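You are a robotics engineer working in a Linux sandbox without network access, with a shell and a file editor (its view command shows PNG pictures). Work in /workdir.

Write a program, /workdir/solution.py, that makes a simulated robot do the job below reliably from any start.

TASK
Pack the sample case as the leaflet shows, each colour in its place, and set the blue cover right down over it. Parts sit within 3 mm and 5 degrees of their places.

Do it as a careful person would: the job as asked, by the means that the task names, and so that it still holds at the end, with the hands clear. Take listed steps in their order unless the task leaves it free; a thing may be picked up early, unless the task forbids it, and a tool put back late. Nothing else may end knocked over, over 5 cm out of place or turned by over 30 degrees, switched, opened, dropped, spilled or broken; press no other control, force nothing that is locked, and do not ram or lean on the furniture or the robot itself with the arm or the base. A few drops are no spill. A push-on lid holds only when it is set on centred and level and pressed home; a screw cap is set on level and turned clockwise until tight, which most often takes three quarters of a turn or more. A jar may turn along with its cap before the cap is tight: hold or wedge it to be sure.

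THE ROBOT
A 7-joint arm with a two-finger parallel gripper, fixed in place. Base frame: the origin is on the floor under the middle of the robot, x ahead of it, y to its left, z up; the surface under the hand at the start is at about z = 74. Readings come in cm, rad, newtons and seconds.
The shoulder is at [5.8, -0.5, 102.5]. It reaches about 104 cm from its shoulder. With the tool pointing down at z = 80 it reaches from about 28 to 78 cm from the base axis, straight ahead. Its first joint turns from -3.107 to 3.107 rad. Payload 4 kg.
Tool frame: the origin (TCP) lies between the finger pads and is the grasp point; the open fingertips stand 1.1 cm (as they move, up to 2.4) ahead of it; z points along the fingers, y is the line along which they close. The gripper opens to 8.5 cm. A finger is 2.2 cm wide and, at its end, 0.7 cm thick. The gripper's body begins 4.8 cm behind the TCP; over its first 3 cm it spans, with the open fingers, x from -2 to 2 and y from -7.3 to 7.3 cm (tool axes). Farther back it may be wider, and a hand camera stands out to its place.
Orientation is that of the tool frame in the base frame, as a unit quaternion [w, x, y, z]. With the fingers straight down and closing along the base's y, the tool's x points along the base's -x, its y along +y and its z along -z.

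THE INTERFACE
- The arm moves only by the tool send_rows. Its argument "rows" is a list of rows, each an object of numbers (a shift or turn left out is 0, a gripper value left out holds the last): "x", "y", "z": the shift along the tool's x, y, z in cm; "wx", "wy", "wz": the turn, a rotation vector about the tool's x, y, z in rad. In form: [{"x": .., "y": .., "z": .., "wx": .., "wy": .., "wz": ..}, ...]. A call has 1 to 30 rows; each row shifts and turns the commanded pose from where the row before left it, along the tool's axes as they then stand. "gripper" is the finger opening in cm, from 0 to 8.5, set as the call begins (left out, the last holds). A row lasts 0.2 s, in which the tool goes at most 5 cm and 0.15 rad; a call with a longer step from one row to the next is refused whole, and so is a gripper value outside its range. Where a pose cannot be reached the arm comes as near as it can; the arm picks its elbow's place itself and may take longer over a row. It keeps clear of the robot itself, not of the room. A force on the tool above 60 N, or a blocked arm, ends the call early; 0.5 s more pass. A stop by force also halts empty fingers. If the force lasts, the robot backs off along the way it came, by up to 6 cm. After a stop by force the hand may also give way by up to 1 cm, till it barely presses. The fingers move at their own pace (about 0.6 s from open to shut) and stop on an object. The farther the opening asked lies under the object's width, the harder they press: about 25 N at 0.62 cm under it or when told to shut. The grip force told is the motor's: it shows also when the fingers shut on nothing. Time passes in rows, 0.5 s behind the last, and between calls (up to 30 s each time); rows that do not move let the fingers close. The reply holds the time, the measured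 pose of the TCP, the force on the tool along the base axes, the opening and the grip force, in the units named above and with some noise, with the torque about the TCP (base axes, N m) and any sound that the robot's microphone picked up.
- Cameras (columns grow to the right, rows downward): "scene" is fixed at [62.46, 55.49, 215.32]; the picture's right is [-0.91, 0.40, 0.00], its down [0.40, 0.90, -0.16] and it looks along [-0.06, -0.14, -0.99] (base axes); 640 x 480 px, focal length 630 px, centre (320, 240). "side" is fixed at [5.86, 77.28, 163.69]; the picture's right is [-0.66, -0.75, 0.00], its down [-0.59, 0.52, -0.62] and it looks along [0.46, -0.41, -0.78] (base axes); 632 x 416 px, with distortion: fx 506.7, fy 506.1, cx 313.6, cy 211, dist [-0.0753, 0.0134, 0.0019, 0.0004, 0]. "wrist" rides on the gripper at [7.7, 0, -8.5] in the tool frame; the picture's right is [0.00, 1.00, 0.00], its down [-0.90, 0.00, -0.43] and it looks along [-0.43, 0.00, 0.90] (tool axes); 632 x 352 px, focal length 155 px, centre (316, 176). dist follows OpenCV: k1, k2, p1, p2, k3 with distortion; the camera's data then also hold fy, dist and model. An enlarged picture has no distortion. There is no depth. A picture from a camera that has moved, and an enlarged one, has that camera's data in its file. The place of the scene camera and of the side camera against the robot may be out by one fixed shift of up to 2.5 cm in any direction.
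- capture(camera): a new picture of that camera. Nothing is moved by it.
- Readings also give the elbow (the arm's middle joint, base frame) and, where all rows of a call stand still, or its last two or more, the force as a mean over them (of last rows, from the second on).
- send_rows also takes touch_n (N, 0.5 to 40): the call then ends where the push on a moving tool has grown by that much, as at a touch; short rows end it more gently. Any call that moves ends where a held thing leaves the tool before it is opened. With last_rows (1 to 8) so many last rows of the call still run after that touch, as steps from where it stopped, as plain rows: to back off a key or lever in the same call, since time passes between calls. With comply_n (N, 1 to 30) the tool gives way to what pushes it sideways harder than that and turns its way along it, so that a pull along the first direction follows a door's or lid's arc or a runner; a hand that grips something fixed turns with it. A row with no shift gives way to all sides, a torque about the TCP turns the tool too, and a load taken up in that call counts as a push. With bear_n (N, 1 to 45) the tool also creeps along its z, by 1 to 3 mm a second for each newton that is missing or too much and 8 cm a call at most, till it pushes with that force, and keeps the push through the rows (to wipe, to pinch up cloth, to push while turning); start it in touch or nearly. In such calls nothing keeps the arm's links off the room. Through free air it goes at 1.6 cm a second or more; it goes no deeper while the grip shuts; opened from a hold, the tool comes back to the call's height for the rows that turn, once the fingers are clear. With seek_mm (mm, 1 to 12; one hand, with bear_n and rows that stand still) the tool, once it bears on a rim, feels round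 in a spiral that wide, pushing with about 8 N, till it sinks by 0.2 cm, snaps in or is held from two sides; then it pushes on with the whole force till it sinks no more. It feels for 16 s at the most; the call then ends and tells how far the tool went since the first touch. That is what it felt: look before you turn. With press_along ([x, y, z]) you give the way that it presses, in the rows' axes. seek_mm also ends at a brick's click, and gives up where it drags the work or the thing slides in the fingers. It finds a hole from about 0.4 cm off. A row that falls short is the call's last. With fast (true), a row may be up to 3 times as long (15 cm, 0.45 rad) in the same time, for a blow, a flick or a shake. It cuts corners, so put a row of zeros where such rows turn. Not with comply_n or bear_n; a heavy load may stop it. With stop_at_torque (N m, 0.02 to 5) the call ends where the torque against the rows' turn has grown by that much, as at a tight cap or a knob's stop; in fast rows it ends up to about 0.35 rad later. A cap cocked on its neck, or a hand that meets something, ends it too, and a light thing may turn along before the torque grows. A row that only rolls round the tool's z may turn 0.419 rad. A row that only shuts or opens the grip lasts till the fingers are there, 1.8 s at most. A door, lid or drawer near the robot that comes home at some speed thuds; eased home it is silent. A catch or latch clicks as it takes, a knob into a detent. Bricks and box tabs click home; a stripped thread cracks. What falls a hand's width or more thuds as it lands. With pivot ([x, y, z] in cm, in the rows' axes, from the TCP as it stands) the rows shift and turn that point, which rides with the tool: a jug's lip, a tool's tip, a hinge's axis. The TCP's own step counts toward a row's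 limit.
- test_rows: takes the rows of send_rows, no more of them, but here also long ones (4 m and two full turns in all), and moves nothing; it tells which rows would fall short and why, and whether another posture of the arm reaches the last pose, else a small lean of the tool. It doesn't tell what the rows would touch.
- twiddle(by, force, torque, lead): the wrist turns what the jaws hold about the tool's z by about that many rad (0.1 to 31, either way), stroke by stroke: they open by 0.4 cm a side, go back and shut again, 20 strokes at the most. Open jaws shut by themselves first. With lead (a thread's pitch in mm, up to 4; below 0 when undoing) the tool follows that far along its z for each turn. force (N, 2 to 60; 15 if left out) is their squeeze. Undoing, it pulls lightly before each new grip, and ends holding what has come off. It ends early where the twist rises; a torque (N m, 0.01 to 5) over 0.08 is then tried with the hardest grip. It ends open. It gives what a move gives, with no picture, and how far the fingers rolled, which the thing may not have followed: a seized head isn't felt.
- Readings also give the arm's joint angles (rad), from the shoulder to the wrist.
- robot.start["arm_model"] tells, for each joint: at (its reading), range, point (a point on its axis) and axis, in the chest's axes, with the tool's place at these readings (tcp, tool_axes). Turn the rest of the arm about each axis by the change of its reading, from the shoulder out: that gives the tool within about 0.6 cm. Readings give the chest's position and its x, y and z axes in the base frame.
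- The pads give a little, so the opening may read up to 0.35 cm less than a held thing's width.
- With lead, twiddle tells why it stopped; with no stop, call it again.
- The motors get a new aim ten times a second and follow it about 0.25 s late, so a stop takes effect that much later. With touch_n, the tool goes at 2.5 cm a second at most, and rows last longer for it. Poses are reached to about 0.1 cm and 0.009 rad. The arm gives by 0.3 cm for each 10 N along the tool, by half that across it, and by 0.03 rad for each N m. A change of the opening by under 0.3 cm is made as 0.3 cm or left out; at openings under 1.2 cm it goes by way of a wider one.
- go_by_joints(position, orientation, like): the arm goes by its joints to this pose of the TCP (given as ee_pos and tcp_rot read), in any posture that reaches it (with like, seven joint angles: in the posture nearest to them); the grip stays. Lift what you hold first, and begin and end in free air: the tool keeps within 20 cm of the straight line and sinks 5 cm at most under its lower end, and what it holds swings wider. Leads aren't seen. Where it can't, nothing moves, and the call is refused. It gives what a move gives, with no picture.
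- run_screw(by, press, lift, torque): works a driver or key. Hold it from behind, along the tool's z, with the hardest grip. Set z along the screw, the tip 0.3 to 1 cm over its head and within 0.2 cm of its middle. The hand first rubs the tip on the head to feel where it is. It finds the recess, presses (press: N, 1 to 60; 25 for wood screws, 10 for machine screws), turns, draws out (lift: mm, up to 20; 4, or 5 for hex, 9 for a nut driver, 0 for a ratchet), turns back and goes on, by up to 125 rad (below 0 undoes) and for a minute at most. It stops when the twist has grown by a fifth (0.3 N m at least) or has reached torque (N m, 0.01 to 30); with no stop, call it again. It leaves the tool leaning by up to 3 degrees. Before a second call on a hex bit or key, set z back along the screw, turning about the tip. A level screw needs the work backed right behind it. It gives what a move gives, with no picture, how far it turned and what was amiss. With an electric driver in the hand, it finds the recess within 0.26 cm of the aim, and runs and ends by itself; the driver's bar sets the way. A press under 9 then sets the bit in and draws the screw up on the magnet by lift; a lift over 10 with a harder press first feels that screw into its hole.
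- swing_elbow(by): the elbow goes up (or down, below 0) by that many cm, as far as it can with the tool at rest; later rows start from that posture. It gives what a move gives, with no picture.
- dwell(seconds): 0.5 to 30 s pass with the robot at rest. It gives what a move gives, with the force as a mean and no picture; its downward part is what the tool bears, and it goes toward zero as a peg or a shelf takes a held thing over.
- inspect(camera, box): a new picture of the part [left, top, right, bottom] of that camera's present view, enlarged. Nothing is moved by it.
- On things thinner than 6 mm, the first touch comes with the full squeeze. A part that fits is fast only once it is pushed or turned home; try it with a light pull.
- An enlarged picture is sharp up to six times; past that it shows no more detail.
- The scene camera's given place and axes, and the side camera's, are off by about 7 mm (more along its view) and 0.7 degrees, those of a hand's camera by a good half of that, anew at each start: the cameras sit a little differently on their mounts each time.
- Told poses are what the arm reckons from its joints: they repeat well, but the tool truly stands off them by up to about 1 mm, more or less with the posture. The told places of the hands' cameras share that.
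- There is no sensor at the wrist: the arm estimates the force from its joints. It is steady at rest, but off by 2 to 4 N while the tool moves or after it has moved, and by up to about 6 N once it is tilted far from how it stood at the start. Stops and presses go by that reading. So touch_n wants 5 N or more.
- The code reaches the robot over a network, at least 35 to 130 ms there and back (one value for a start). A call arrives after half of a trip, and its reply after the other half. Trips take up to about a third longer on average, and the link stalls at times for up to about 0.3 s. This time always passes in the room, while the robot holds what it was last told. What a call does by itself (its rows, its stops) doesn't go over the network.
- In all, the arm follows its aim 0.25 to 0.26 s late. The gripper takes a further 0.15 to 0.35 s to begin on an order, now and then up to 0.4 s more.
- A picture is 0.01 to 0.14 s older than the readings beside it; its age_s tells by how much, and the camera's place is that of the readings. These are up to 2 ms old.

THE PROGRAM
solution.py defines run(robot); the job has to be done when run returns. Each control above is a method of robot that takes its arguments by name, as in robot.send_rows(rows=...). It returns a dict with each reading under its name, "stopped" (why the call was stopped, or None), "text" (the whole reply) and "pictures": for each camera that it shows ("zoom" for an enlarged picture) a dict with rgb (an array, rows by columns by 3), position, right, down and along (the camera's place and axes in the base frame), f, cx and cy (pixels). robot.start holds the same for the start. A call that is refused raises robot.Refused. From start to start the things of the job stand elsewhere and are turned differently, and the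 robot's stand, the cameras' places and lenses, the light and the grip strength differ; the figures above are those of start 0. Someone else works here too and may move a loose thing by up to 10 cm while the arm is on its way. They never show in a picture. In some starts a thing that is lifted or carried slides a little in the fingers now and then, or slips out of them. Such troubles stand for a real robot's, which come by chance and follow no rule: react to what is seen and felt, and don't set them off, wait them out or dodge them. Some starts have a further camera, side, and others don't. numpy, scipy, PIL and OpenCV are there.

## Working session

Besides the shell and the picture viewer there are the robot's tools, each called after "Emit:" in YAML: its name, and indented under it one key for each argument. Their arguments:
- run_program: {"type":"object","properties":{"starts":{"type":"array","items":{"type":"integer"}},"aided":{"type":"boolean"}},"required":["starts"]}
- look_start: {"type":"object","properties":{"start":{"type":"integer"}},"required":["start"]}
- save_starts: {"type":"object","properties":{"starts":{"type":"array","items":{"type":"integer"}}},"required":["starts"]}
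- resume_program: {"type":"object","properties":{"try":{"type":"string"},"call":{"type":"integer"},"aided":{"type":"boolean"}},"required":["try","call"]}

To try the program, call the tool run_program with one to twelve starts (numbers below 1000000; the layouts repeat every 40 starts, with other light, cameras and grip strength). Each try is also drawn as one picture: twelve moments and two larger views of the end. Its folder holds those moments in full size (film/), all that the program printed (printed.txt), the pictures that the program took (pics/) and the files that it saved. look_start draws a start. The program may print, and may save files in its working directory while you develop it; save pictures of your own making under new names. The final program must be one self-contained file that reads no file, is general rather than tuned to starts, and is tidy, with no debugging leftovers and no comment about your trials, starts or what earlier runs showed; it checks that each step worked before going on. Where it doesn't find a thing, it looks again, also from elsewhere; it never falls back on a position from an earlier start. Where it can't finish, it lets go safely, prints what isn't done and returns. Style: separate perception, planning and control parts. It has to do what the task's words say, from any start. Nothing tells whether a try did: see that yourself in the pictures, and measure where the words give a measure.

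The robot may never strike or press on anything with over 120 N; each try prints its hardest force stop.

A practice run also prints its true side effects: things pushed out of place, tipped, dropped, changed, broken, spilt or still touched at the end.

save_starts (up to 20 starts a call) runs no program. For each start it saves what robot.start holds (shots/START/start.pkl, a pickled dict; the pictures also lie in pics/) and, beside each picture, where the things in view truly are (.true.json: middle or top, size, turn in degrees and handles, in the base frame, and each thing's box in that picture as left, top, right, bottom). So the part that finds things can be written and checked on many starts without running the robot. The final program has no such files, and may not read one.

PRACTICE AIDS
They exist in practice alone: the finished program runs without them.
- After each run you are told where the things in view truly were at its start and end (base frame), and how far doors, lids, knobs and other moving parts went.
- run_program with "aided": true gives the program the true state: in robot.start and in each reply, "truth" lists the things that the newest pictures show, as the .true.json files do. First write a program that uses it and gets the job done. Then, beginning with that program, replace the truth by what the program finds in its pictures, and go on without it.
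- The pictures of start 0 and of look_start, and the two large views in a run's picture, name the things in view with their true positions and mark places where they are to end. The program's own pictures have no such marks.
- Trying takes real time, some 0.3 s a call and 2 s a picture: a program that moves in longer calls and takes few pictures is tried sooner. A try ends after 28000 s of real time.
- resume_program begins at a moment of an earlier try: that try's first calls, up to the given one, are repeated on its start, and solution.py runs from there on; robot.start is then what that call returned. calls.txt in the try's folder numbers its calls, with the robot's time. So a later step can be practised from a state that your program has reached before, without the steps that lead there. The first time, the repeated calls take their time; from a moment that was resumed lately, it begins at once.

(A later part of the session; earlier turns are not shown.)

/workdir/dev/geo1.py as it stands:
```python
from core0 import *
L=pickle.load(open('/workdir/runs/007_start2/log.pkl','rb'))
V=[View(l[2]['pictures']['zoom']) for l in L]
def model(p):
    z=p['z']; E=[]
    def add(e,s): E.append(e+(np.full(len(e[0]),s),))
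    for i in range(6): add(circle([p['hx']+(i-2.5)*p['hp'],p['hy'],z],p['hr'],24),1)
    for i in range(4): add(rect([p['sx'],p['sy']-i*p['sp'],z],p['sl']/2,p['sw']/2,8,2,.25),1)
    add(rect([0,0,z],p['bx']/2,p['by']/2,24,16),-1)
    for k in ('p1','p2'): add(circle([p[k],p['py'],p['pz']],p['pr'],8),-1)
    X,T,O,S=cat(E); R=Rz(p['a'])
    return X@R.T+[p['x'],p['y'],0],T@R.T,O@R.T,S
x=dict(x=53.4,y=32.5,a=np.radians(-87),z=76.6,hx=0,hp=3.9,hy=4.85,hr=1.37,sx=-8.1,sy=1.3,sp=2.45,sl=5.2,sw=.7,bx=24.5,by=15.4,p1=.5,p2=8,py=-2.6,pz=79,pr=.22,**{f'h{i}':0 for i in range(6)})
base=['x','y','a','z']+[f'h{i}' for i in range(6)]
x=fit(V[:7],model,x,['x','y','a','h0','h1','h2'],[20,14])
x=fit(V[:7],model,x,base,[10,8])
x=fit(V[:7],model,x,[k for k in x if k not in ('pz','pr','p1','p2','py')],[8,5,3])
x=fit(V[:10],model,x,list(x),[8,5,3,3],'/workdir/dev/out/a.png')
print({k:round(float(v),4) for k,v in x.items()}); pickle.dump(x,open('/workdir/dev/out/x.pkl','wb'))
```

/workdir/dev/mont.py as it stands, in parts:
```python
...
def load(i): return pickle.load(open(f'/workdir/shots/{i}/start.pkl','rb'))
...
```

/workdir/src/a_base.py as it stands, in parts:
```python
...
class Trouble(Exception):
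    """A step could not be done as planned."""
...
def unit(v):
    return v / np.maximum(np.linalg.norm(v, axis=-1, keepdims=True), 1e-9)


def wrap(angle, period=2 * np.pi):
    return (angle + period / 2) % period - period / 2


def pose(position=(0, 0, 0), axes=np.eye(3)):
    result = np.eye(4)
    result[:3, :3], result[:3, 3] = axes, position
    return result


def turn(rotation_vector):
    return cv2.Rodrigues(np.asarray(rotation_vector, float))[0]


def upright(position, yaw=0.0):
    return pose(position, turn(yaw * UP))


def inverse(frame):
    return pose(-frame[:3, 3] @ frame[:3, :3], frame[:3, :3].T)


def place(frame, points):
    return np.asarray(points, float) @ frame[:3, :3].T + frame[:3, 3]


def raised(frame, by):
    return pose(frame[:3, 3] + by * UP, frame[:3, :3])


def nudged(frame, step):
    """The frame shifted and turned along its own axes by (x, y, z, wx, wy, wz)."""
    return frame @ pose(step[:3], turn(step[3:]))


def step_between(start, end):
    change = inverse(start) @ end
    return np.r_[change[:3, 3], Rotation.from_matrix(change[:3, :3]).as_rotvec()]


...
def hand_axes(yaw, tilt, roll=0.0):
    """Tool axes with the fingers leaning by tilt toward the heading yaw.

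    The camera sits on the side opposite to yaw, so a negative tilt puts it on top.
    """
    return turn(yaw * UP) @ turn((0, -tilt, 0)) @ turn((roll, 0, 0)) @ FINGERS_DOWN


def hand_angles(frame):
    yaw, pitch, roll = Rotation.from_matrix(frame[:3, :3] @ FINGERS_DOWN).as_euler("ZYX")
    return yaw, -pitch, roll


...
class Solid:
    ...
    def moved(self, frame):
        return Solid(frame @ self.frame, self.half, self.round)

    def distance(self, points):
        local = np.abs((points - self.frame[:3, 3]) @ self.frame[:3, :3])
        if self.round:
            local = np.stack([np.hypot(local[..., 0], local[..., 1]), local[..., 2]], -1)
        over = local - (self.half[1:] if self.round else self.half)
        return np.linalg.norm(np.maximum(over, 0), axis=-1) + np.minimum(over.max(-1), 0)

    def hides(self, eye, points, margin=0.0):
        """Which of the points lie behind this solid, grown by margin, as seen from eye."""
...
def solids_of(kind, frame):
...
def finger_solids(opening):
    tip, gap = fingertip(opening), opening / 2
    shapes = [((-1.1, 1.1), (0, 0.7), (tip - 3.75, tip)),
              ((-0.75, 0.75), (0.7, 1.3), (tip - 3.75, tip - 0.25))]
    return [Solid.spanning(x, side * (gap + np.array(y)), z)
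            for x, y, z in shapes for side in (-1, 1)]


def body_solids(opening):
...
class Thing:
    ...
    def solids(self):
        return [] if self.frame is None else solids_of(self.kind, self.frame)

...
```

```bash
cd /workdir/dev && python3 - <<'E'
import sys; sys.path.insert(0,'/workdir/src')
from a_base import *
import pickle
np.set_printoptions(precision=4,suppress=True,linewidth=150)
def F(r):
    w,x,y,z=r['tcp_rot']; return pose(r['ee_pos'],Rotation.from_quat([x,y,z,w]).as_matrix())
def C(p): return pose(p['position'],np.array([p['right'],p['down'],p['along']]).T)
a=np.radians(25.5)
M=pose((7.686,0,-8.5),np.array([[0,1,0],[-np.cos(a),0,-np.sin(a)],[-np.sin(a),0,np.cos(a)]]).T)
for run in ('007','008'):
  for tag,last,r in pickle.load(open(f'/workdir/runs/{run}_start2/log.pkl','rb')):
    if tag in('hand','grip','card side','fingers'): continue
    print(tag,step_between(F(last),C(r['pictures']['zoom'])@inverse(M)))
for i in range(8):
    d=pickle.load(open(f'/workdir/shots/{i}/start.pkl','rb')); print(i,step_between(F(d),C(d['pictures']['wrist'])@inverse(M)))
E
```

```text
case [-0.0477 -0.0862 -0.0515 -0.0006  0.0018  0.0022]
case [ 0.0499 -0.0586 -0.0074 -0.0016 -0.0005  0.0013]
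case [ 0.0688  0.0314  0.0097  0.0002 -0.0004  0.0026]
case [ 0.0317  0.053  -0.0208  0.0006  0.0013  0.0001]
case [-0.0244  0.0214 -0.0063  0.0006  0.0005  0.0015]
case [ 0.0659 -0.0384 -0.03   -0.0007 -0.0003  0.0008]
case [-0.0398 -0.1023  0.0215 -0.0012  0.0006  0.0004]
case [-0.0463 -0.1015  0.0139 -0.0013  0.0006  0.0004]
case [-0.0532 -0.0907  0.0052 -0.0014  0.0005  0.0005]
case [-0.0547 -0.091   0.0046 -0.0015  0.0003  0.0006]
cards [-0.0616 -0.091  -0.0041 -0.0015  0.0002  0.0006]
cards [ 0.0246 -0.01   -0.0686  0.0003 -0.0019  0.001 ]
cover [ 0.0201 -0.0791 -0.0123 -0.0008 -0.0006  0.0032]
cover [ 0.0234 -0.079  -0.004  -0.001  -0.0007  0.0033]
cover [-0.0221 -0.0914  0.0407 -0.0005  0.0009 -0.    ]
cover [-0.022  -0.0925  0.0406 -0.0005  0.0009 -0.    ]
bobbin [-0.0228 -0.0927  0.0414 -0.0004  0.0009 -0.0001]
card hover [ 0.0648 -0.0346 -0.0085  0.0002  0.0016  0.002 ]
card at [ 0.0578 -0.01    0.0038 -0.0003 -0.001   0.0007]
card shut [ 0.064  -0.0206 -0.0165 -0.0021 -0.0003  0.0006]
card up [ 0.0831 -0.021   0.0022  0.0001 -0.0004  0.0008]
card foot [ 0.0839 -0.0157 -0.0064 -0.0006 -0.0003  0.0008]
0 [ 0.0637 -0.0546  0.0011  0.001  -0.0012  0.0015]
1 [ 0.0504 -0.0341  0.0069  0.0004  0.0008 -0.0026]
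2 [-0.0041 -0.0843 -0.018  -0.0015  0.0002  0.0011]
3 [-0.0148 -0.0496 -0.0193  0.0001 -0.0006  0.0006]
4 [-0.0526  0.0058 -0.0254  0.0017 -0.0007  0.    ]
5 [-0.0867  0.0321 -0.0312 -0.0013 -0.0001  0.0012]
6 [ 0.0926 -0.0736  0.0075  0.002   0.001  -0.0004]
7 [ 0.0325  0.0333  0.0273 -0.0013 -0.0003 -0.0002]
```

```bash
cd /workdir/dev && python3 - <<'E'
src=open('geo1.py').read()
pre='''
import sys; sys.path.insert(0,'/workdir/src')
from a_base import pose,inverse,Rotation
def F(r):
    w,x,y,z=r['tcp_rot']; return pose(r['ee_pos'],Rotation.from_quat([x,y,z,w]).as_matrix())
a=np.radians(25.5)
M=pose((7.686,0,-8.5),np.array([[0,1,0],[-np.cos(a),0,-np.sin(a)],[-np.sin(a),0,np.cos(a)]]).T)
for v,l in zip(V,L):
    if MODE==1: C=F(l[1])@M; v.o=C[:3,3]; v.A=C[:3,:3].T
    if MODE==2: v.o=np.array(l[1]['ee_pos'])+v.A.T@inverse(M)[:3,:3]@M[:3,3]
'''
for mode in (0,1,2):
    s=src.replace("def model(p):",f"MODE={mode}\n"+pre+"def model(p):").replace("pickle.dump(x,open('/workdir/dev/out/x.pkl','wb'))","").replace("p1=.5,p2=8,py=-2.6","p1=.2,p2=7.8,py=-2.8").replace("V[:10],model,x,list(x),[8,5,3,3],'/workdir/dev/out/a.png'","V[:10],model,x,list(x),[3]").replace("print({","print(MODE,{")
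    exec(s,{})
E
```

```text
20 2047 0.8783394283623398
14 2060 0.7440962946128113
10 2060 0.45000876498285247
8 2069 0.4366555616306722
8 2069 0.1293766954868588
5 2074 0.11618962985281309
3 2078 0.1159105105398896
3 2264 0.12088461615620782
0 {'x': 53.3998, 'y': 32.4321, 'a': -1.5269, 'z': 76.5881, 'hx': -0.0048, 'hp': 3.8168, 'hy': 4.7205, 'hr': 1.3415, 'sx': -8.0412, 'sy': 1.2019, 'sp': 2.4099, 'sl': 5.1163, 'sw': 0.6906, 'bx': 24.4812, 'by': 15.2505, 'p1': 0.2084, 'p2': 7.8357, 'py': -2.8082, 'pz': 79.0125, 'pr': 0.2046, 'h0': 0.1604, 'h1': -0.3069, 'h2': 1.2125, 'h3': 0.0007, 'h4': 0.007, 'h5': 0.0036}
20 2041 0.9146026407987715
14 2059 0.8113568647118161
10 2065 0.47468856298523165
8 2069 0.4550028399091006
8 2068 0.18120188506997922
5 2068 0.16895484432578356
3 2076 0.163334394474154
3 2262 0.18457745058742944
1 {'x': 53.3799, 'y': 32.4799, 'a': -1.5248, 'z': 76.5463, 'hx': -0.0066, 'hp': 3.8073, 'hy': 4.7094, 'hr': 1.3377, 'sx': -8.0283, 'sy': 1.2005, 'sp': 2.4033, 'sl': 5.0967, 'sw': 0.6876, 'bx': 24.4267, 'by': 15.2133, 'p1': 0.1971, 'p2': 7.8131, 'py': -2.7905, 'pz': 78.9619, 'pr': 0.2034, 'h0': 0.1067, 'h1': -0.3358, 'h2': 1.2844, 'h3': 0.0007, 'h4': 0.0088, 'h5': 0.0034}
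20 2040 0.866679593038782
14 2060 0.7806271687604874
10 2060 0.4653130474287786
8 2065 0.4395557861196258
8 2065 0.1642333501926589
5 2071 0.15308283253820046
3 2078 0.1498084816991816
3 2265 0.17012495800512079
2 {'x': 53.3761, 'y': 32.4979, 'a': -1.5246, 'z': 76.5537, 'hx': -0.0036, 'hp': 3.8109, 'hy': 4.7118, 'hr': 1.3396, 'sx': -8.0314, 'sy': 1.2017, 'sp': 2.406, 'sl': 5.1008, 'sw': 0.6885, 'bx': 24.4505, 'by': 15.229, 'p1': 0.205, 'p2': 7.8173, 'py': -2.7981, 'pz': 78.981, 'pr': 0.2037, 'h0': 0.1294, 'h1': -0.3197, 'h2': 1.2618, 'h3': 0.0007, 'h4': 0.0081, 'h5': 0.0019}
```

```bash
cd /workdir && cat > src/b_view.py <<'E'
# =============================================================================
# Perception: pictures and edge fitting
# =============================================================================

MOUNT = pose((7.686, 0.0, -8.5), np.array([[0, 1, 0], [-0.90259, 0, -0.43051],
                                           [-0.43051, 0, 0.90259]]).T)


class View:
    """A picture with the place of its camera and the solids that ride in front of it."""

    def __init__(self, picture, mount_error=np.zeros(6), opening=None):
        left, _, right = np.linalg.svd([picture["right"], picture["down"], picture["along"]])
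        self.told = pose(picture["position"], (left @ right).T)
        self.focal = float(picture["f"])
        self.centre = np.array([picture["cx"], picture["cy"]], float)
        self.image = cv2.GaussianBlur(np.asarray(picture["rgb"], np.float32), (0, 0), 0.7)
        self.size = np.array(self.image.shape[1::-1])
        self.hand = self.told @ inverse(MOUNT)
        shapes = [] if opening is None else finger_solids(opening) + body_solids(opening)
        self.screens = [shape.moved(self.hand) for shape in shapes]
        self.correct(mount_error)

    def correct(self, mount_error):
        self.frame = nudged(self.told, mount_error)
        self.eye = self.frame[:3, 3]

    def project(self, points):
        local = (points - self.eye) @ self.frame[:3, :3]
        return self.centre + self.focal * local[..., :2] / np.maximum(local[..., 2:], 1e-2)

    def pixels_per_cm(self, point):
        return self.focal / max((point - self.eye) @ self.frame[:3, 2], 1.0)

    def sample(self, pixels, image=None):
        """Colours at an array of pixel places that has two leading axes."""
        where = np.clip(pixels - 0.5, -1e4, 1e4).astype(np.float32)
        return cv2.remap(self.image if image is None else image, where, None, cv2.INTER_LINEAR,
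                         borderMode=cv2.BORDER_REPLICATE)

    def colour_at(self, points):
        return np.median(self.sample(self.project(points)[None])[0], axis=0)

    def frames(self, points, border=2):
        pixels = self.project(points)
        return ((pixels > border) & (pixels < self.size - border)).all(-1)

    def sees(self, points, others=(), margin=0.1):
        seen = self.frames(points)
        for solid in [*self.screens, *others]:
            seen[seen] = ~solid.hides(self.eye, points[seen], margin)
        return seen


E
cat > src/d_plan.py <<'E'
# =============================================================================
# Planning
# =============================================================================


class Arm:
    """Reach and joint angles of the arm, reckoned with its elbow up."""
    LOW = np.array([-2.9, -2.0, -1.0, 0.33, -2.0, 0.25, -2.85])
    HIGH = np.array([2.9, 2.0, 1.0, 2.42, 2.0, 1.95, 2.85])

    def __init__(self, start):
        model = start["arm_model"]
        joints = np.array(model["point"])
        self.shoulder = np.array([*joints[0, :2], joints[1, 2]]) + start["chest position"]
        self.upper = np.linalg.norm(joints[3] - joints[1])
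        self.fore = np.linalg.norm(joints[5] - joints[3])
        self.hand = np.linalg.norm(joints[5] - model["tcp"])

    def polar(self, point):
        x, y = point[:2] - self.shoulder[:2]
        return np.hypot(x, y), np.arctan2(y, x)

    def point(self, radius, azimuth, height):
        return np.array([self.shoulder[0] + radius * np.cos(azimuth),
                         self.shoulder[1] + radius * np.sin(azimuth), height])

    def joints(self, frames):
        frames = np.asarray(frames).reshape(-1, 4, 4)
        tool_y, tool_z = frames[:, :3, 1], frames[:, :3, 2]
        wrist = frames[:, :3, 3] - self.hand * tool_z - self.shoulder
        span = np.linalg.norm(wrist, axis=1)
        swing = np.arctan2(wrist[:, 1], wrist[:, 0])
        elbow = np.arccos(np.clip((span ** 2 - self.upper ** 2 - self.fore ** 2)
                                  / (2 * self.upper * self.fore), -1, 1))
        lift = np.arccos(wrist[:, 2] / span) - np.arctan2(self.fore * np.sin(elbow),
                                                          self.upper + self.fore * np.cos(elbow))
        slope = lift + elbow
        forearm = np.stack([np.sin(slope) * np.cos(swing), np.sin(slope) * np.sin(swing),
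                            np.cos(slope)], 1)
        sideways = np.stack([-np.sin(swing), np.cos(swing), 0 * swing], 1)
        bend = np.arccos(np.clip((forearm * tool_z).sum(1), -1, 1))
        hinge = unit(np.cross(forearm, tool_z))
        twist = np.arctan2((np.cross(hinge, sideways) * forearm).sum(1), (hinge * sideways).sum(1))
        roll = np.arctan2((np.cross(hinge, tool_y) * tool_z).sum(1), -(hinge * tool_y).sum(1))
        return np.stack([swing, lift, 0 * swing, elbow, twist, bend, roll], 1)

    def ease(self, frames):
        """The least room that any joint has left at any of the frames; below 0 is out of reach."""
        joints = self.joints(frames)
        return np.minimum(joints - self.LOW, self.HIGH - joints).min()

    def follows(self, frames, slack=0.12):
        jumps = np.abs(np.diff(self.joints(frames), axis=0))
        return self.ease(frames) > -slack and (jumps < 1.0).all()


E
cat > dev/kin_test.py <<'E'
import pickle
exec(open('/workdir/src/a_base.py').read()+open('/workdir/src/b_view.py').read()+open('/workdir/src/d_plan.py').read())
np.set_printoptions(precision=3,suppress=True,linewidth=150)
d=pickle.load(open(f'/workdir/shots/1/start.pkl','rb')); arm=Arm(d); m=d['arm_model']
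def fk(q):
    T=pose(np.array(m['tcp'])+d['chest position'],np.array(m['tool_axes']).T)
    for i in range(6,-1,-1):
        R=turn(unit(np.array(m['axis'][i]))*(q[i]-m['at'][i])); p=np.array(m['point'][i])+d['chest position']
        T=pose(p-R@p,R)@T
    return T
for yaw,tilt in [(180,0),(100,0),(250,0),(200,-40),(120,-30),(300,-30),(60,25)]:
    T=pose((55,30,85),hand_axes(np.radians(yaw),np.radians(tilt))); q=arm.joints(T)[0]
    print(yaw,tilt,q,step_between(T,fk(q)),np.degrees(hand_angles(T)))
E
python3 dev/kin_test.py
```

```text
180 0 [ 0.549  0.802  0.     1.294  0.     1.045 -0.549] [-0.094 -0.115 -0.004  0.     0.    -0.   ] [180.  -0.   0.]
100 0 [ 0.549  0.802  0.     1.294  0.     1.045 -1.946] [-0.136  0.068 -0.004  0.    -0.    -0.   ] [100.  -0.   0.]
250 0 [0.549 0.802 0.    1.294 0.    1.045 0.672] [ 0.074 -0.121 -0.004 -0.     0.    -0.   ] [-110.   -0.    0.]
200 -40 [ 0.653  0.613  0.     2.069  2.399  0.289 -2.656] [-0.035 -0.07  -0.03   0.     0.    -0.   ] [-160.  -40.    0.]
120 -30 [ 0.811  0.908  0.     1.218  0.534  1.228 -2.096] [-0.12   0.06  -0.056  0.    -0.    -0.   ] [120. -30.  -0.]
300 -30 [ 0.285  0.891  0.     1.255 -0.551  1.19   2.07 ] [ 0.127  0.03   0.052 -0.     0.    -0.   ] [-60. -30.   0.]
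60 25 [ 0.414  0.64   0.     1.759 -0.605  0.455 -1.999] [-0.091  0.117  0.019  0.    -0.    -0.   ] [60. 25. -0.]
```

```bash
cd /workdir && cat >> src/d_plan.py <<'E'
def skin_of(solids, spacing):
    return np.vstack([solid.skin(spacing) for solid in solids])


def clearance(points, obstacles):
    """The least distance between the points and any of the solids."""
    points = points.reshape(-1, 3)
    least = 10.0
    for solid in obstacles:
        near = np.abs(points - solid.frame[:3, 3]).max(1) < np.linalg.norm(solid.half) + least
        if near.any():
            least = min(least, solid.distance(points[near]).min())
    return least


def hand_skin(opening, spacing=2.0):
    return skin_of(finger_solids(opening) + body_solids(opening) + CAMERA_SOLIDS, spacing)


def line(start, end, stride, twist=0.12):
    """Frames along the straight way from start (left out) to end."""
    step = step_between(start, end)
    count = int(np.ceil(max(np.linalg.norm(step[:3]) / stride,
                            np.linalg.norm(step[3:]) / twist, 1)))
    return [nudged(start, step * i / count) for i in range(1, count + 1)]


def sweeps(arm, start, end):
    """The ways round the shoulder from start to end: one for each sense of the wrist's turn."""
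    first, last = (np.array([*arm.polar(f[:3, 3]), f[2, 3], *hand_angles(f)]) for f in (start, end))
    change = last - first
    change[3] = wrap(change[3])
    for spin in (change[3], change[3] - np.copysign(2 * np.pi, change[3])):
        change[3] = spin
        length = np.linalg.norm([change[0], change[1] * max(first[0], last[0]), change[2]])
        count = int(np.ceil(max(length / 3.5, np.linalg.norm(change[3:]) / 0.12, 1)))
        states = [first + change * i / count for i in range(1, count + 1)]
        yield [pose(arm.point(*state[:3]), hand_axes(*state[3:])) for state in states]


def route(arm, start, end, floor, skin, obstacles):
    """Legs that go up from start, across with all of skin above floor, and down to end."""
    def aloft(frame):
        return raised(frame, max(0.0, floor - place(frame, skin)[:, 2].min()))

    def drawn_in(frame, limit):
        radius, azimuth = arm.polar(frame[:3, 3])
        return pose(arm.point(min(radius, limit), azimuth, frame[2, 3]), frame[:3, :3])

    def across(stops):
        frames = [stops[0]]
        for stop in stops[1:]:
            ways = [way for way in sweeps(arm, frames[-1], stop) if arm.follows([frames[-1], *way])]
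            if not ways:
                return None
            frames += ways[0]
        return frames[1:]

    top, over = aloft(start), aloft(end)
    for limit in (None, 68, 60, 52, 44):
        stops = [top, over] if limit is None else [top, drawn_in(top, limit),
                                                   drawn_in(over, limit), over]
        frames = across(stops)
        if frames is None:
            continue
        ends = min(clearance(place(frame, skin), obstacles) for frame in (top, over))
        room = clearance(np.array([place(frame, skin) for frame in frames]), obstacles)
        if room > min(1.2, ends - 0.1):
            legs = [line(start, top, 2.0), frames, line(over, end, 2.0)]
            return [leg for leg, origin in zip(legs, (start, top, over))
                    if np.abs(leg[-1] - origin).max() > 1e-3]
    return None


def viewpoints(arm, points, distance, obstacles, table, facing=UP, spins=None, tilts=None):
    """Hand frames, best first, from which the hand camera has a clear view of the points.

    The camera stands about distance from them in the direction facing. A spin is the
    hand's yaw counted from the way out from the shoulder.
    """
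    middle = points.mean(0)
    azimuth = arm.polar(middle)[1]
    inward = -np.array([np.cos(azimuth), np.sin(azimuth), 0])
    spins = np.radians(np.arange(30, 331, 30)) if spins is None else spins
    tilts = np.radians([0, -15, 15, -30, 30, -45]) if tilts is None else tilts
    skin = hand_skin(8.5, 3.0)
    options = []
    for lean, spin, tilt in product((0.0, 0.25, 0.55, 1.0), spins, tilts):
        axes = hand_axes(azimuth + spin, tilt)
        eye = middle + distance * unit(facing + lean * inward)
        frame = pose(eye - axes @ MOUNT[:3, 3], axes)
        if arm.ease(frame) < 0:
            continue
        local = place(inverse(frame @ MOUNT), points)
        slopes = local[:, :2] / np.maximum(local[:, 2:], 1e-2)
        cut_off = (np.abs(slopes[:, 0]) > 1.5) | (slopes[:, 1] < -1.08) | (slopes[:, 1] > 0.14)
        options.append((4 * cut_off.mean() + lean + 0.3 * abs(tilt) + 0.05 * abs(spin - np.pi)
                        + 0.3 * abs(slopes[:, 0].mean()), frame))
    for _, frame in sorted(options, key=lambda option: option[0]):
        shell = place(frame, skin)
        if shell[:, 2].min() > table + 10.5 and clearance(shell, obstacles) > 2.5:
            yield frame


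E
cat > src/e_control.py <<'E'
# =============================================================================
# Control
# =============================================================================


class Hand:
    """Moves the tool and takes pictures. Keeps track of the pose that was last commanded."""
    ROW_KEYS = ("x", "y", "z", "wx", "wy", "wz")

    def __init__(self, robot, arm):
        self.robot, self.arm = robot, arm
        self.reading = robot.start
        self.mount_error = np.zeros(6)
        # The camera's told pose is finer than the tool's; the tool's is kept in step with it.
        self.shift, self.skew = np.zeros(3), np.eye(3)
        self.aim = self.frame

    @property
    def frame(self):
        w, x, y, z = self.reading["tcp_rot"]
        return pose(self.reading["ee_pos"] + self.shift,
                    self.skew @ Rotation.from_quat([x, y, z, w]).as_matrix())

    @property
    def opening(self):
        return float(np.clip(self.reading["width"], 0.0, 8.5))

    def _rows(self, frames):
        return [dict(zip(self.ROW_KEYS, map(float, step_between(a, b))))
                for a, b in zip([self.aim, *frames], frames)]

    def _send(self, frames, **options):
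        self.reading = self.robot.send_rows(rows=self._rows(frames), **options)
        if self.reading["stopped"]:
            self.aim = self.frame
        else:
            self.aim = frames[-1]
        return self.reading["stopped"]

    def _settle_aim(self):
        error = step_between(self.aim, self.frame)
        astray = np.linalg.norm(error[:3]) > 0.4 or np.linalg.norm(error[3:]) > 0.03
        self.aim = nudged(self.aim, error * (1.0 if astray else 0.15))

    def can_follow(self, frames):
        frames = frames[::-1][::int(np.ceil(len(frames) / 30))][::-1]
        return "would fall short" not in self.robot.test_rows(rows=self._rows(frames))["text"]

    def follow(self, frames, **options):
        """Go through frames in free air."""
        for first in range(0, len(frames), 30):
            stopped = self._send(frames[first:first + 30], **options)
            if stopped:
                raise Trouble(stopped)
        self._settle_aim()

    def go(self, target, stride=2.0, **options):
        self.follow(line(self.aim, target, stride), **options)

    def feel(self, target, force, stride):
        """Go straight to target and tell whether something was touched on the way."""
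        start = self.aim
        frames = line(start, target, stride)
        for first in range(0, len(frames), 30):
            if self._send(frames[first:first + 30], touch_n=force):
                way = unit(target[:3, 3] - start[:3, 3])
                gone = (self.frame[:3, 3] - start[:3, 3]) @ way
                self.aim = pose(start[:3, 3] + gone * way, target[:3, :3])
                if np.linalg.norm(self.aim[:3, 3] - self.frame[:3, 3]) > 0.3:
                    self.aim = self.frame
                return True
        return False

    def grip(self, opening):
        self._send([self.aim] * 2, gripper=float(opening))

    def swing_to(self, target):
        """Go to target by the joints, which also brings the elbow up."""
        x, y, z, w = Rotation.from_matrix(self.skew.T @ target[:3, :3]).as_quat()
        try:
            self.reading = self.robot.go_by_joints(
                position=(target[:3, 3] - self.shift).tolist(),
                orientation=[float(w), float(x), float(y), float(z)],
                like=self.arm.joints(target)[0].tolist())
        except self.robot.Refused as refusal:
            raise Trouble(str(refusal))
        self.aim = target
        self._settle_aim()
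        if self.reading["stopped"]:
            raise Trouble(self.reading["stopped"])

    def picture(self, points=None, box=None):
        """A picture from the hand camera, enlarged to the points or the box if given."""
        if points is not None:
            box = self._box_round(points)
        if box is None:
            picture = self.robot.capture(camera="wrist")["pictures"]["wrist"]
        else:
            picture = self.robot.inspect(camera="wrist", box=box)["pictures"]["zoom"]
        view = View(picture, self.mount_error, self.opening)
        before = self.frame
        shift, skew = view.hand[:3, 3] - before[:3, 3], view.hand[:3, :3] @ before[:3, :3].T
        self.shift, self.skew = self.shift + shift, skew @ self.skew
        self.aim = pose(self.aim[:3, 3] + shift, skew @ self.aim[:3, :3])
        return view

    def _box_round(self, points):
        lens = self.robot.start["pictures"]["wrist"]
        size = np.array(lens["rgb"].shape[1::-1])
        local = place(inverse(nudged(self.frame @ MOUNT, self.mount_error)), points)
        pixels = [lens["cx"], lens["cy"]] + lens["f"] * local[:, :2] / np.maximum(local[:, 2:], 0.1)
        low, high = np.clip(pixels.min(0) - 5, 0, size), np.clip(pixels.max(0) + 5, 0, size)
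        extent = size * np.clip(((high - low) / size).max(), 1 / 6, 1)
        corner = np.clip((low + high - extent) / 2, 0, size - extent)
        return [int(round(v)) for v in (*corner, *(corner + extent))]


E
cat > dev/build.sh <<'E'
#!/bin/bash
# usage: build.sh [extra files...]
cd /workdir; cat src/*.py "$@" > solution.py; python3 -c "import ast;ast.parse(open('/workdir/solution.py').read())" && wc -l solution.py
E
chmod +x dev/build.sh
cat > dev/collect1.py <<'E'
import pickle
LOG=[]
_View=View
class View(_View):
    def __init__(s,picture,*a,**k):
        _View.__init__(s,picture,*a,**k); LOG.append((TAG[0],picture))
TAG=['']
def run(robot):
    try: collect(robot)
    finally: pickle.dump((LOG,TRUTH),open('log.pkl','wb'))
TRUTH={}
def collect(robot):
    arm=Arm(robot.start); hand=Hand(robot,arm)
    ins=robot.inspect
    def inspect(**k):
        r=ins(**k); TRUTH.update({t['name']:t for t in r['truth']}); return r
    robot.inspect=inspect
    TRUTH.update({t['name']:t for t in robot.start['truth']})
    skin=hand_skin(8.5)
    def travel(T,obs=()):
        legs=route(arm,hand.aim,T,85,skin,obs)
        if legs is None or not hand.can_follow(sum(legs,[])):
            print('swing',legs is None); hand.swing_to(T)
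        else:
            for l in legs: hand.follow(l)
        print(hand.reading['time'],np.round(hand.reading['joint angles']-arm.joints(T)[0],2),np.round(step_between(T,hand.frame),3))
    TAG[0]='survey'
    first=True
    for r,az,tilt in ((38,55,-10),(38,0,-10),(64,5,-20),(64,30,-20),(64,55,-20)):
        T=pose(arm.point(r,np.radians(az),108),hand_axes(np.radians(az+180),np.radians(tilt)))
        if first: hand.swing_to(T); first=False
        else: travel(T)
        hand.picture(box=[158,20,474,196])
    def frame(n): t=TRUTH[n]; return upright([*t['centre'][:2],74],np.radians(t['yaw']))
    obs=[]
    if 'leaflet' in TRUTH:
        L=frame('leaflet')@pose((0,-3,13.3),turn((SHEET_SLOPE,0,0))); obs=solids_of('leaflet',L)
    C=frame('sample case'); pts=place(C,[(x,y,DECK) for x in (-12,0,12) for y in (-7.5,0,7.5)])
    TAG[0]='calib'
    for spins,tilts,dist,lean in (([290,270],[0,-15],24,0),([180],[-35],22,.8),([70,90],[0,-15],24,0),([180],[0,-15],30,0)):
        az=arm.polar(C[:3,3])[1]; facing=unit(UP+lean*np.array([-np.sin(az),np.cos(az),0]))
        if lean: spins=[270,250]; tilts=[-55,-45]
        T=next(viewpoints(arm,pts,dist,obs,74,facing,np.radians(spins),np.radians(tilts)),None)
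        if T is None: print('no view',spins); continue
        travel(T,obs); hand.picture(pts)
    if obs:
        TAG[0]='leaflet'
        pts=place(L,[(x,y,0) for x in (-21,0,21) for y in (-14.8,0,14.8)])
        T=next(viewpoints(arm,pts,36,obs,74,unit(L[:3,2]+.45*UP),tilts=np.radians([0,15,30,45,-15,-30,-45,-60])))
        print(np.degrees(hand_angles(T)),T[:3,3])
        travel(T,obs); hand.picture(pts)
        hand.picture(place(L,[(x,y,0) for x in (-11,11) for y in (-1,12)]))
        hand.picture(place(L,[(x,y,0) for x in (9,21) for y in (-1,12)]))
        hand.picture(place(L,[(x,y,0) for x in (-21,-9) for y in (-14,-1)]))
E
dev/build.sh dev/collect1.py
```

```text
625 solution.py
```

Emit:
run_program:
  starts: [1,28,31]
  aided: true

```text
start 1: the program ran to its end; ended at 40 s after 29 calls; force stops 0; side effects: none; picture: runs/009_start1/film.png
truly, at the start (base frame, cm): sample case middle [54.1, 25.5, 76.5], turned 164.0 degrees; blue silk bobbin middle [72.7, 35.5, 76.6], turned -111.0 degrees; yellow silk bobbin middle [50.0, 41.0, 76.6], turned -176.0 degrees; red silk bobbin middle [38.9, 49.3, 76.6], turned 178.0 degrees; green silk bobbin middle [44.9, 57.3, 76.6], turned -121.0 degrees; orange silk bobbin middle [51.2, 50.8, 76.6], turned -168.0 degrees; purple silk bobbin middle [61.3, 42.5, 76.6], turned -35.0 degrees; pink wool card middle [60.7, 8.5, 77.3], turned -90.0 degrees; teal wool card middle [51.7, 8.5, 77.3], turned -90.0 degrees; cream wool card middle [65.2, 8.5, 77.3], turned -90.0 degrees; brown wool card middle [56.2, 8.5, 77.3], turned -90.0 degrees; green braid reel middle [63.7, -6.0, 75.0], turned 81.0 degrees; red braid reel middle [43.0, 1.3, 75.0], turned 95.0 degrees; case cover middle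 [76.4, 63.1, 78.6], turned -114.0 degrees
truly, at the end (base frame, cm): sample case middle [54.1, 25.5, 76.5], turned 164.0 degrees; blue silk bobbin middle [72.7, 35.5, 76.6], turned -111.0 degrees; yellow silk bobbin middle [50.0, 41.0, 76.6], turned -176.0 degrees; red silk bobbin middle [38.9, 49.3, 76.6], turned 178.0 degrees; green silk bobbin middle [44.9, 57.3, 76.6], turned -121.0 degrees; orange silk bobbin middle [51.2, 50.8, 76.6], turned -168.0 degrees; purple silk bobbin middle [61.3, 42.5, 76.6], turned -35.0 degrees; pink wool card middle [60.7, 8.5, 77.3], turned -90.0 degrees; teal wool card middle [51.7, 8.5, 77.3], turned -90.0 degrees; cream wool card middle [65.2, 8.5, 77.3], turned -90.0 degrees; brown wool card middle [56.2, 8.5, 77.3], turned -90.0 degrees; green braid reel middle [63.7, -6.0, 75.0], turned 81.0 degrees; red braid reel middle [43.0, 1.3, 75.0], turned 95.0 degrees; case cover middle [76.4, 63.1, 78.6], turned -114.0 degrees; leaflet middle [94.8, 22.0, 87.3], turned -89.0 degrees
10.4 [ 0.49 -0.01  0.52  0.01 -0.03  0.    0.03] [-0.041 -0.012  0.02   0.003 -0.003  0.   ]
13.7 [ 0.2   0.01  0.4   0.01 -0.26  0.02  0.15] [-0.006  0.07  -0.152 -0.003  0.001  0.003]
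16.9 [ 0.14  0.01  0.28  0.   -0.18  0.01  0.11] [ 0.033  0.143  0.024 -0.002 -0.     0.002]
19.4 [ 0.08 -0.    0.17  0.01 -0.11 -0.    0.07] [-0.029  0.012 -0.069 -0.001  0.006 -0.004]
22.9 [-0.04  0.   -0.06 -0.    0.04 -0.   -0.03] [-0.076  0.022 -0.092 -0.002 -0.001  0.   ]
no view [270, 250]
29.4 [ 0.39  0.07  0.73  0.02 -0.49  0.08  0.37] [ 0.052  0.022 -0.087  0.002  0.001 -0.   ]
33.8 [ 0.34  0.01  0.41  0.01 -0.14  0.01  0.14] [-0.017 -0.034 -0.01  -0.001 -0.006 -0.001]
[-1.56514898e+01  4.50000000e+01  1.59027734e-15] [ 77.55410277  18.41884753 112.36372138]
39.3 [ 0.08  0.    0.17 -0.01 -0.14 -0.03  0.08] [-0.051 -0.062 -0.008 -0.     0.002 -0.004]

start 28: the program ran to its end; ended at 39 s after 29 calls; force stops 0; side effects: none; picture: runs/009_start28/film.png
truly, at the start (base frame, cm): sample case middle [74.6, 16.9, 76.5], turned -98.0 degrees; blue silk bobbin middle [54.7, 50.9, 76.6], turned -177.0 degrees; yellow silk bobbin middle [59.5, 40.2, 76.6], turned 25.0 degrees; red silk bobbin middle [81.8, 37.6, 76.6], turned -100.0 degrees; green silk bobbin middle [58.1, 21.2, 76.6], turned -176.0 degrees; orange silk bobbin middle [45.5, 25.3, 76.6], turned -137.0 degrees; purple silk bobbin middle [49.6, 42.8, 76.6], turned -3.0 degrees; pink wool card middle [65.8, -1.5, 77.3], turned -90.0 degrees; teal wool card middle [56.8, -1.5, 77.3], turned -90.0 degrees; cream wool card middle [70.3, -1.5, 77.3], turned -90.0 degrees; brown wool card middle [61.3, -1.5, 77.3], turned -90.0 degrees; green braid reel middle [46.3, 0.9, 75.0], turned -108.0 degrees; red braid reel middle [76.0, -8.3, 75.0], turned -175.0 degrees; case cover middle [77.0, 56.6, 78.6], turned -20.0 degrees
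truly, at the end (base frame, cm): sample case middle [74.6, 16.9, 76.5], turned -98.0 degrees; blue silk bobbin middle [54.7, 50.9, 76.6], turned -177.0 degrees; yellow silk bobbin middle [59.5, 40.2, 76.6], turned 25.0 degrees; red silk bobbin middle [81.8, 37.6, 76.6], turned -100.0 degrees; green silk bobbin middle [58.1, 21.2, 76.6], turned -176.0 degrees; orange silk bobbin middle [45.5, 25.3, 76.6], turned -137.0 degrees; purple silk bobbin middle [49.6, 42.8, 76.6], turned -3.0 degrees; pink wool card middle [65.8, -1.5, 77.3], turned -90.0 degrees; teal wool card middle [56.8, -1.5, 77.3], turned -90.0 degrees; cream wool card middle [70.3, -1.5, 77.3], turned -90.0 degrees; brown wool card middle [61.3, -1.5, 77.3], turned -90.0 degrees; green braid reel middle [46.3, 0.9, 75.0], turned -108.0 degrees; red braid reel middle [76.0, -8.3, 75.0], turned -175.0 degrees; case cover middle [77.0, 56.6, 78.6], turned -20.0 degrees; leaflet middle [96.3, 8.9, 87.3], turned -92.0 degrees
11.1 [ 0.26 -0.01  0.28  0.01 -0.02  0.    0.02] [0.006 0.07  0.066 0.001 0.001 0.004]
13.5 [ 0.13  0.01  0.27 -0.01 -0.18  0.03  0.1 ] [ 0.006  0.009  0.223 -0.002 -0.011  0.003]
15.8 [ 0.06  0.    0.12 -0.   -0.08  0.01  0.05] [-0.064 -0.051  0.089 -0.004 -0.    -0.004]
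18.2 [ 0.01  0.    0.02  0.   -0.01 -0.    0.01] [-0.069 -0.067  0.09  -0.002  0.001 -0.002]
22.4 [-0.04  0.01 -0.11 -0.01  0.09  0.01 -0.04] [-0.016  0.106  0.044  0.001  0.005  0.002]
no view [270, 250]
28.6 [ 0.16  0.03  0.49  0.   -0.41  0.04  0.18] [-0.035 -0.08   0.07   0.003 -0.003  0.004]
32.2 [ 0.06  0.    0.19  0.   -0.14  0.    0.07] [ 0.09  -0.004  0.029 -0.002  0.003 -0.005]
[-2.41117531e+01  4.50000000e+01  3.18055468e-15] [ 78.49281043   5.21106622 112.36372138]
38.4 [-0.01  0.01 -0.01 -0.02 -0.01  0.02  0.02] [-0.012  0.003  0.138  0.004  0.006 -0.001]

start 31: the program ran to its end; ended at 36 s after 29 calls; force stops 0; side effects: none; picture: runs/009_start31/film.png
truly, at the start (base frame, cm): sample case middle [48.4, 32.9, 76.5], turned 48.0 degrees; blue silk bobbin middle [17.4, 41.4, 76.6], turned 140.0 degrees; yellow silk bobbin middle [11.6, 42.4, 76.6], turned 127.0 degrees; red silk bobbin middle [13.5, 68.2, 76.6], turned -169.0 degrees; green silk bobbin middle [30.2, 32.8, 76.6], turned 159.0 degrees; orange silk bobbin middle [3.2, 55.1, 76.6], turned -103.0 degrees; purple silk bobbin middle [22.5, 43.2, 76.6], turned 16.0 degrees; pink wool card middle [61.7, 24.2, 77.3], turned -45.0 degrees; teal wool card middle [55.3, 17.8, 77.3], turned -45.0 degrees; cream wool card middle [64.9, 27.4, 77.3], turned -45.0 degrees; brown wool card middle [58.5, 21.0, 77.3], turned -45.0 degrees; green braid reel middle [70.7, 1.6, 75.0], turned 164.0 degrees; red braid reel middle [73.5, 34.1, 75.0], turned -71.0 degrees; case cover middle [33.8, 58.5, 78.6], turned 65.0 degrees
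truly, at the end (base frame, cm): sample case middle [48.4, 32.9, 76.5], turned 48.0 degrees; blue silk bobbin middle [17.4, 41.4, 76.6], turned 140.0 degrees; yellow silk bobbin middle [11.6, 42.4, 76.6], turned 127.0 degrees; red silk bobbin middle [13.5, 68.2, 76.6], turned -169.0 degrees; green silk bobbin middle [30.2, 32.8, 76.6], turned 159.0 degrees; orange silk bobbin middle [3.2, 55.1, 76.6], turned -103.0 degrees; purple silk bobbin middle [22.5, 43.2, 76.6], turned 16.0 degrees; pink wool card middle [61.7, 24.2, 77.3], turned -45.0 degrees; teal wool card middle [55.3, 17.8, 77.3], turned -45.0 degrees; cream wool card middle [64.9, 27.4, 77.3], turned -45.0 degrees; brown wool card middle [58.5, 21.0, 77.3], turned -45.0 degrees; green braid reel middle [70.7, 1.6, 75.0], turned 164.0 degrees; red braid reel middle [73.5, 34.1, 75.0], turned -71.0 degrees; case cover middle [33.8, 58.5, 78.6], turned 65.0 degrees; leaflet middle [68.8, 64.9, 87.3], turned -51.0 degrees
10.9 [ 0.28 -0.    0.31  0.01 -0.02 -0.    0.03] [-0.01   0.014  0.063  0.002 -0.    -0.002]
13.2 [ 0.13  0.01  0.26 -0.01 -0.17  0.03  0.1 ] [ 0.061  0.005  0.165 -0.001 -0.01   0.002]
15.5 [ 0.08 -0.    0.15  0.01 -0.1   0.    0.06] [-0.046 -0.081  0.13  -0.006  0.001  0.   ]
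17.8 [ 0.01 -0.    0.01  0.01  0.   -0.   -0.  ] [-0.101 -0.124  0.132 -0.008 -0.001  0.002]
20.8 [-0.14  0.02 -0.24 -0.    0.16  0.   -0.12] [ 0.023 -0.146  0.139  0.    -0.004 -0.001]
no view [270, 250]
26.9 [ 0.31  0.04  0.55  0.02 -0.36  0.04  0.28] [-0.023  0.122  0.155  0.002  0.005  0.001]
30.5 [ 0.18 -0.    0.22  0.01 -0.07 -0.    0.08] [-0.149 -0.037  0.022 -0.001 -0.001 -0.001]
[ 1.61847564e+01  4.50000000e+01 -1.59027734e-15] [ 57.82089919  50.29864496 112.36372138]
36.2 [-0.06  0.01 -0.11 -0.01  0.08  0.03 -0.04] [ 0.175  0.074  0.063  0.006  0.    -0.   ]
```

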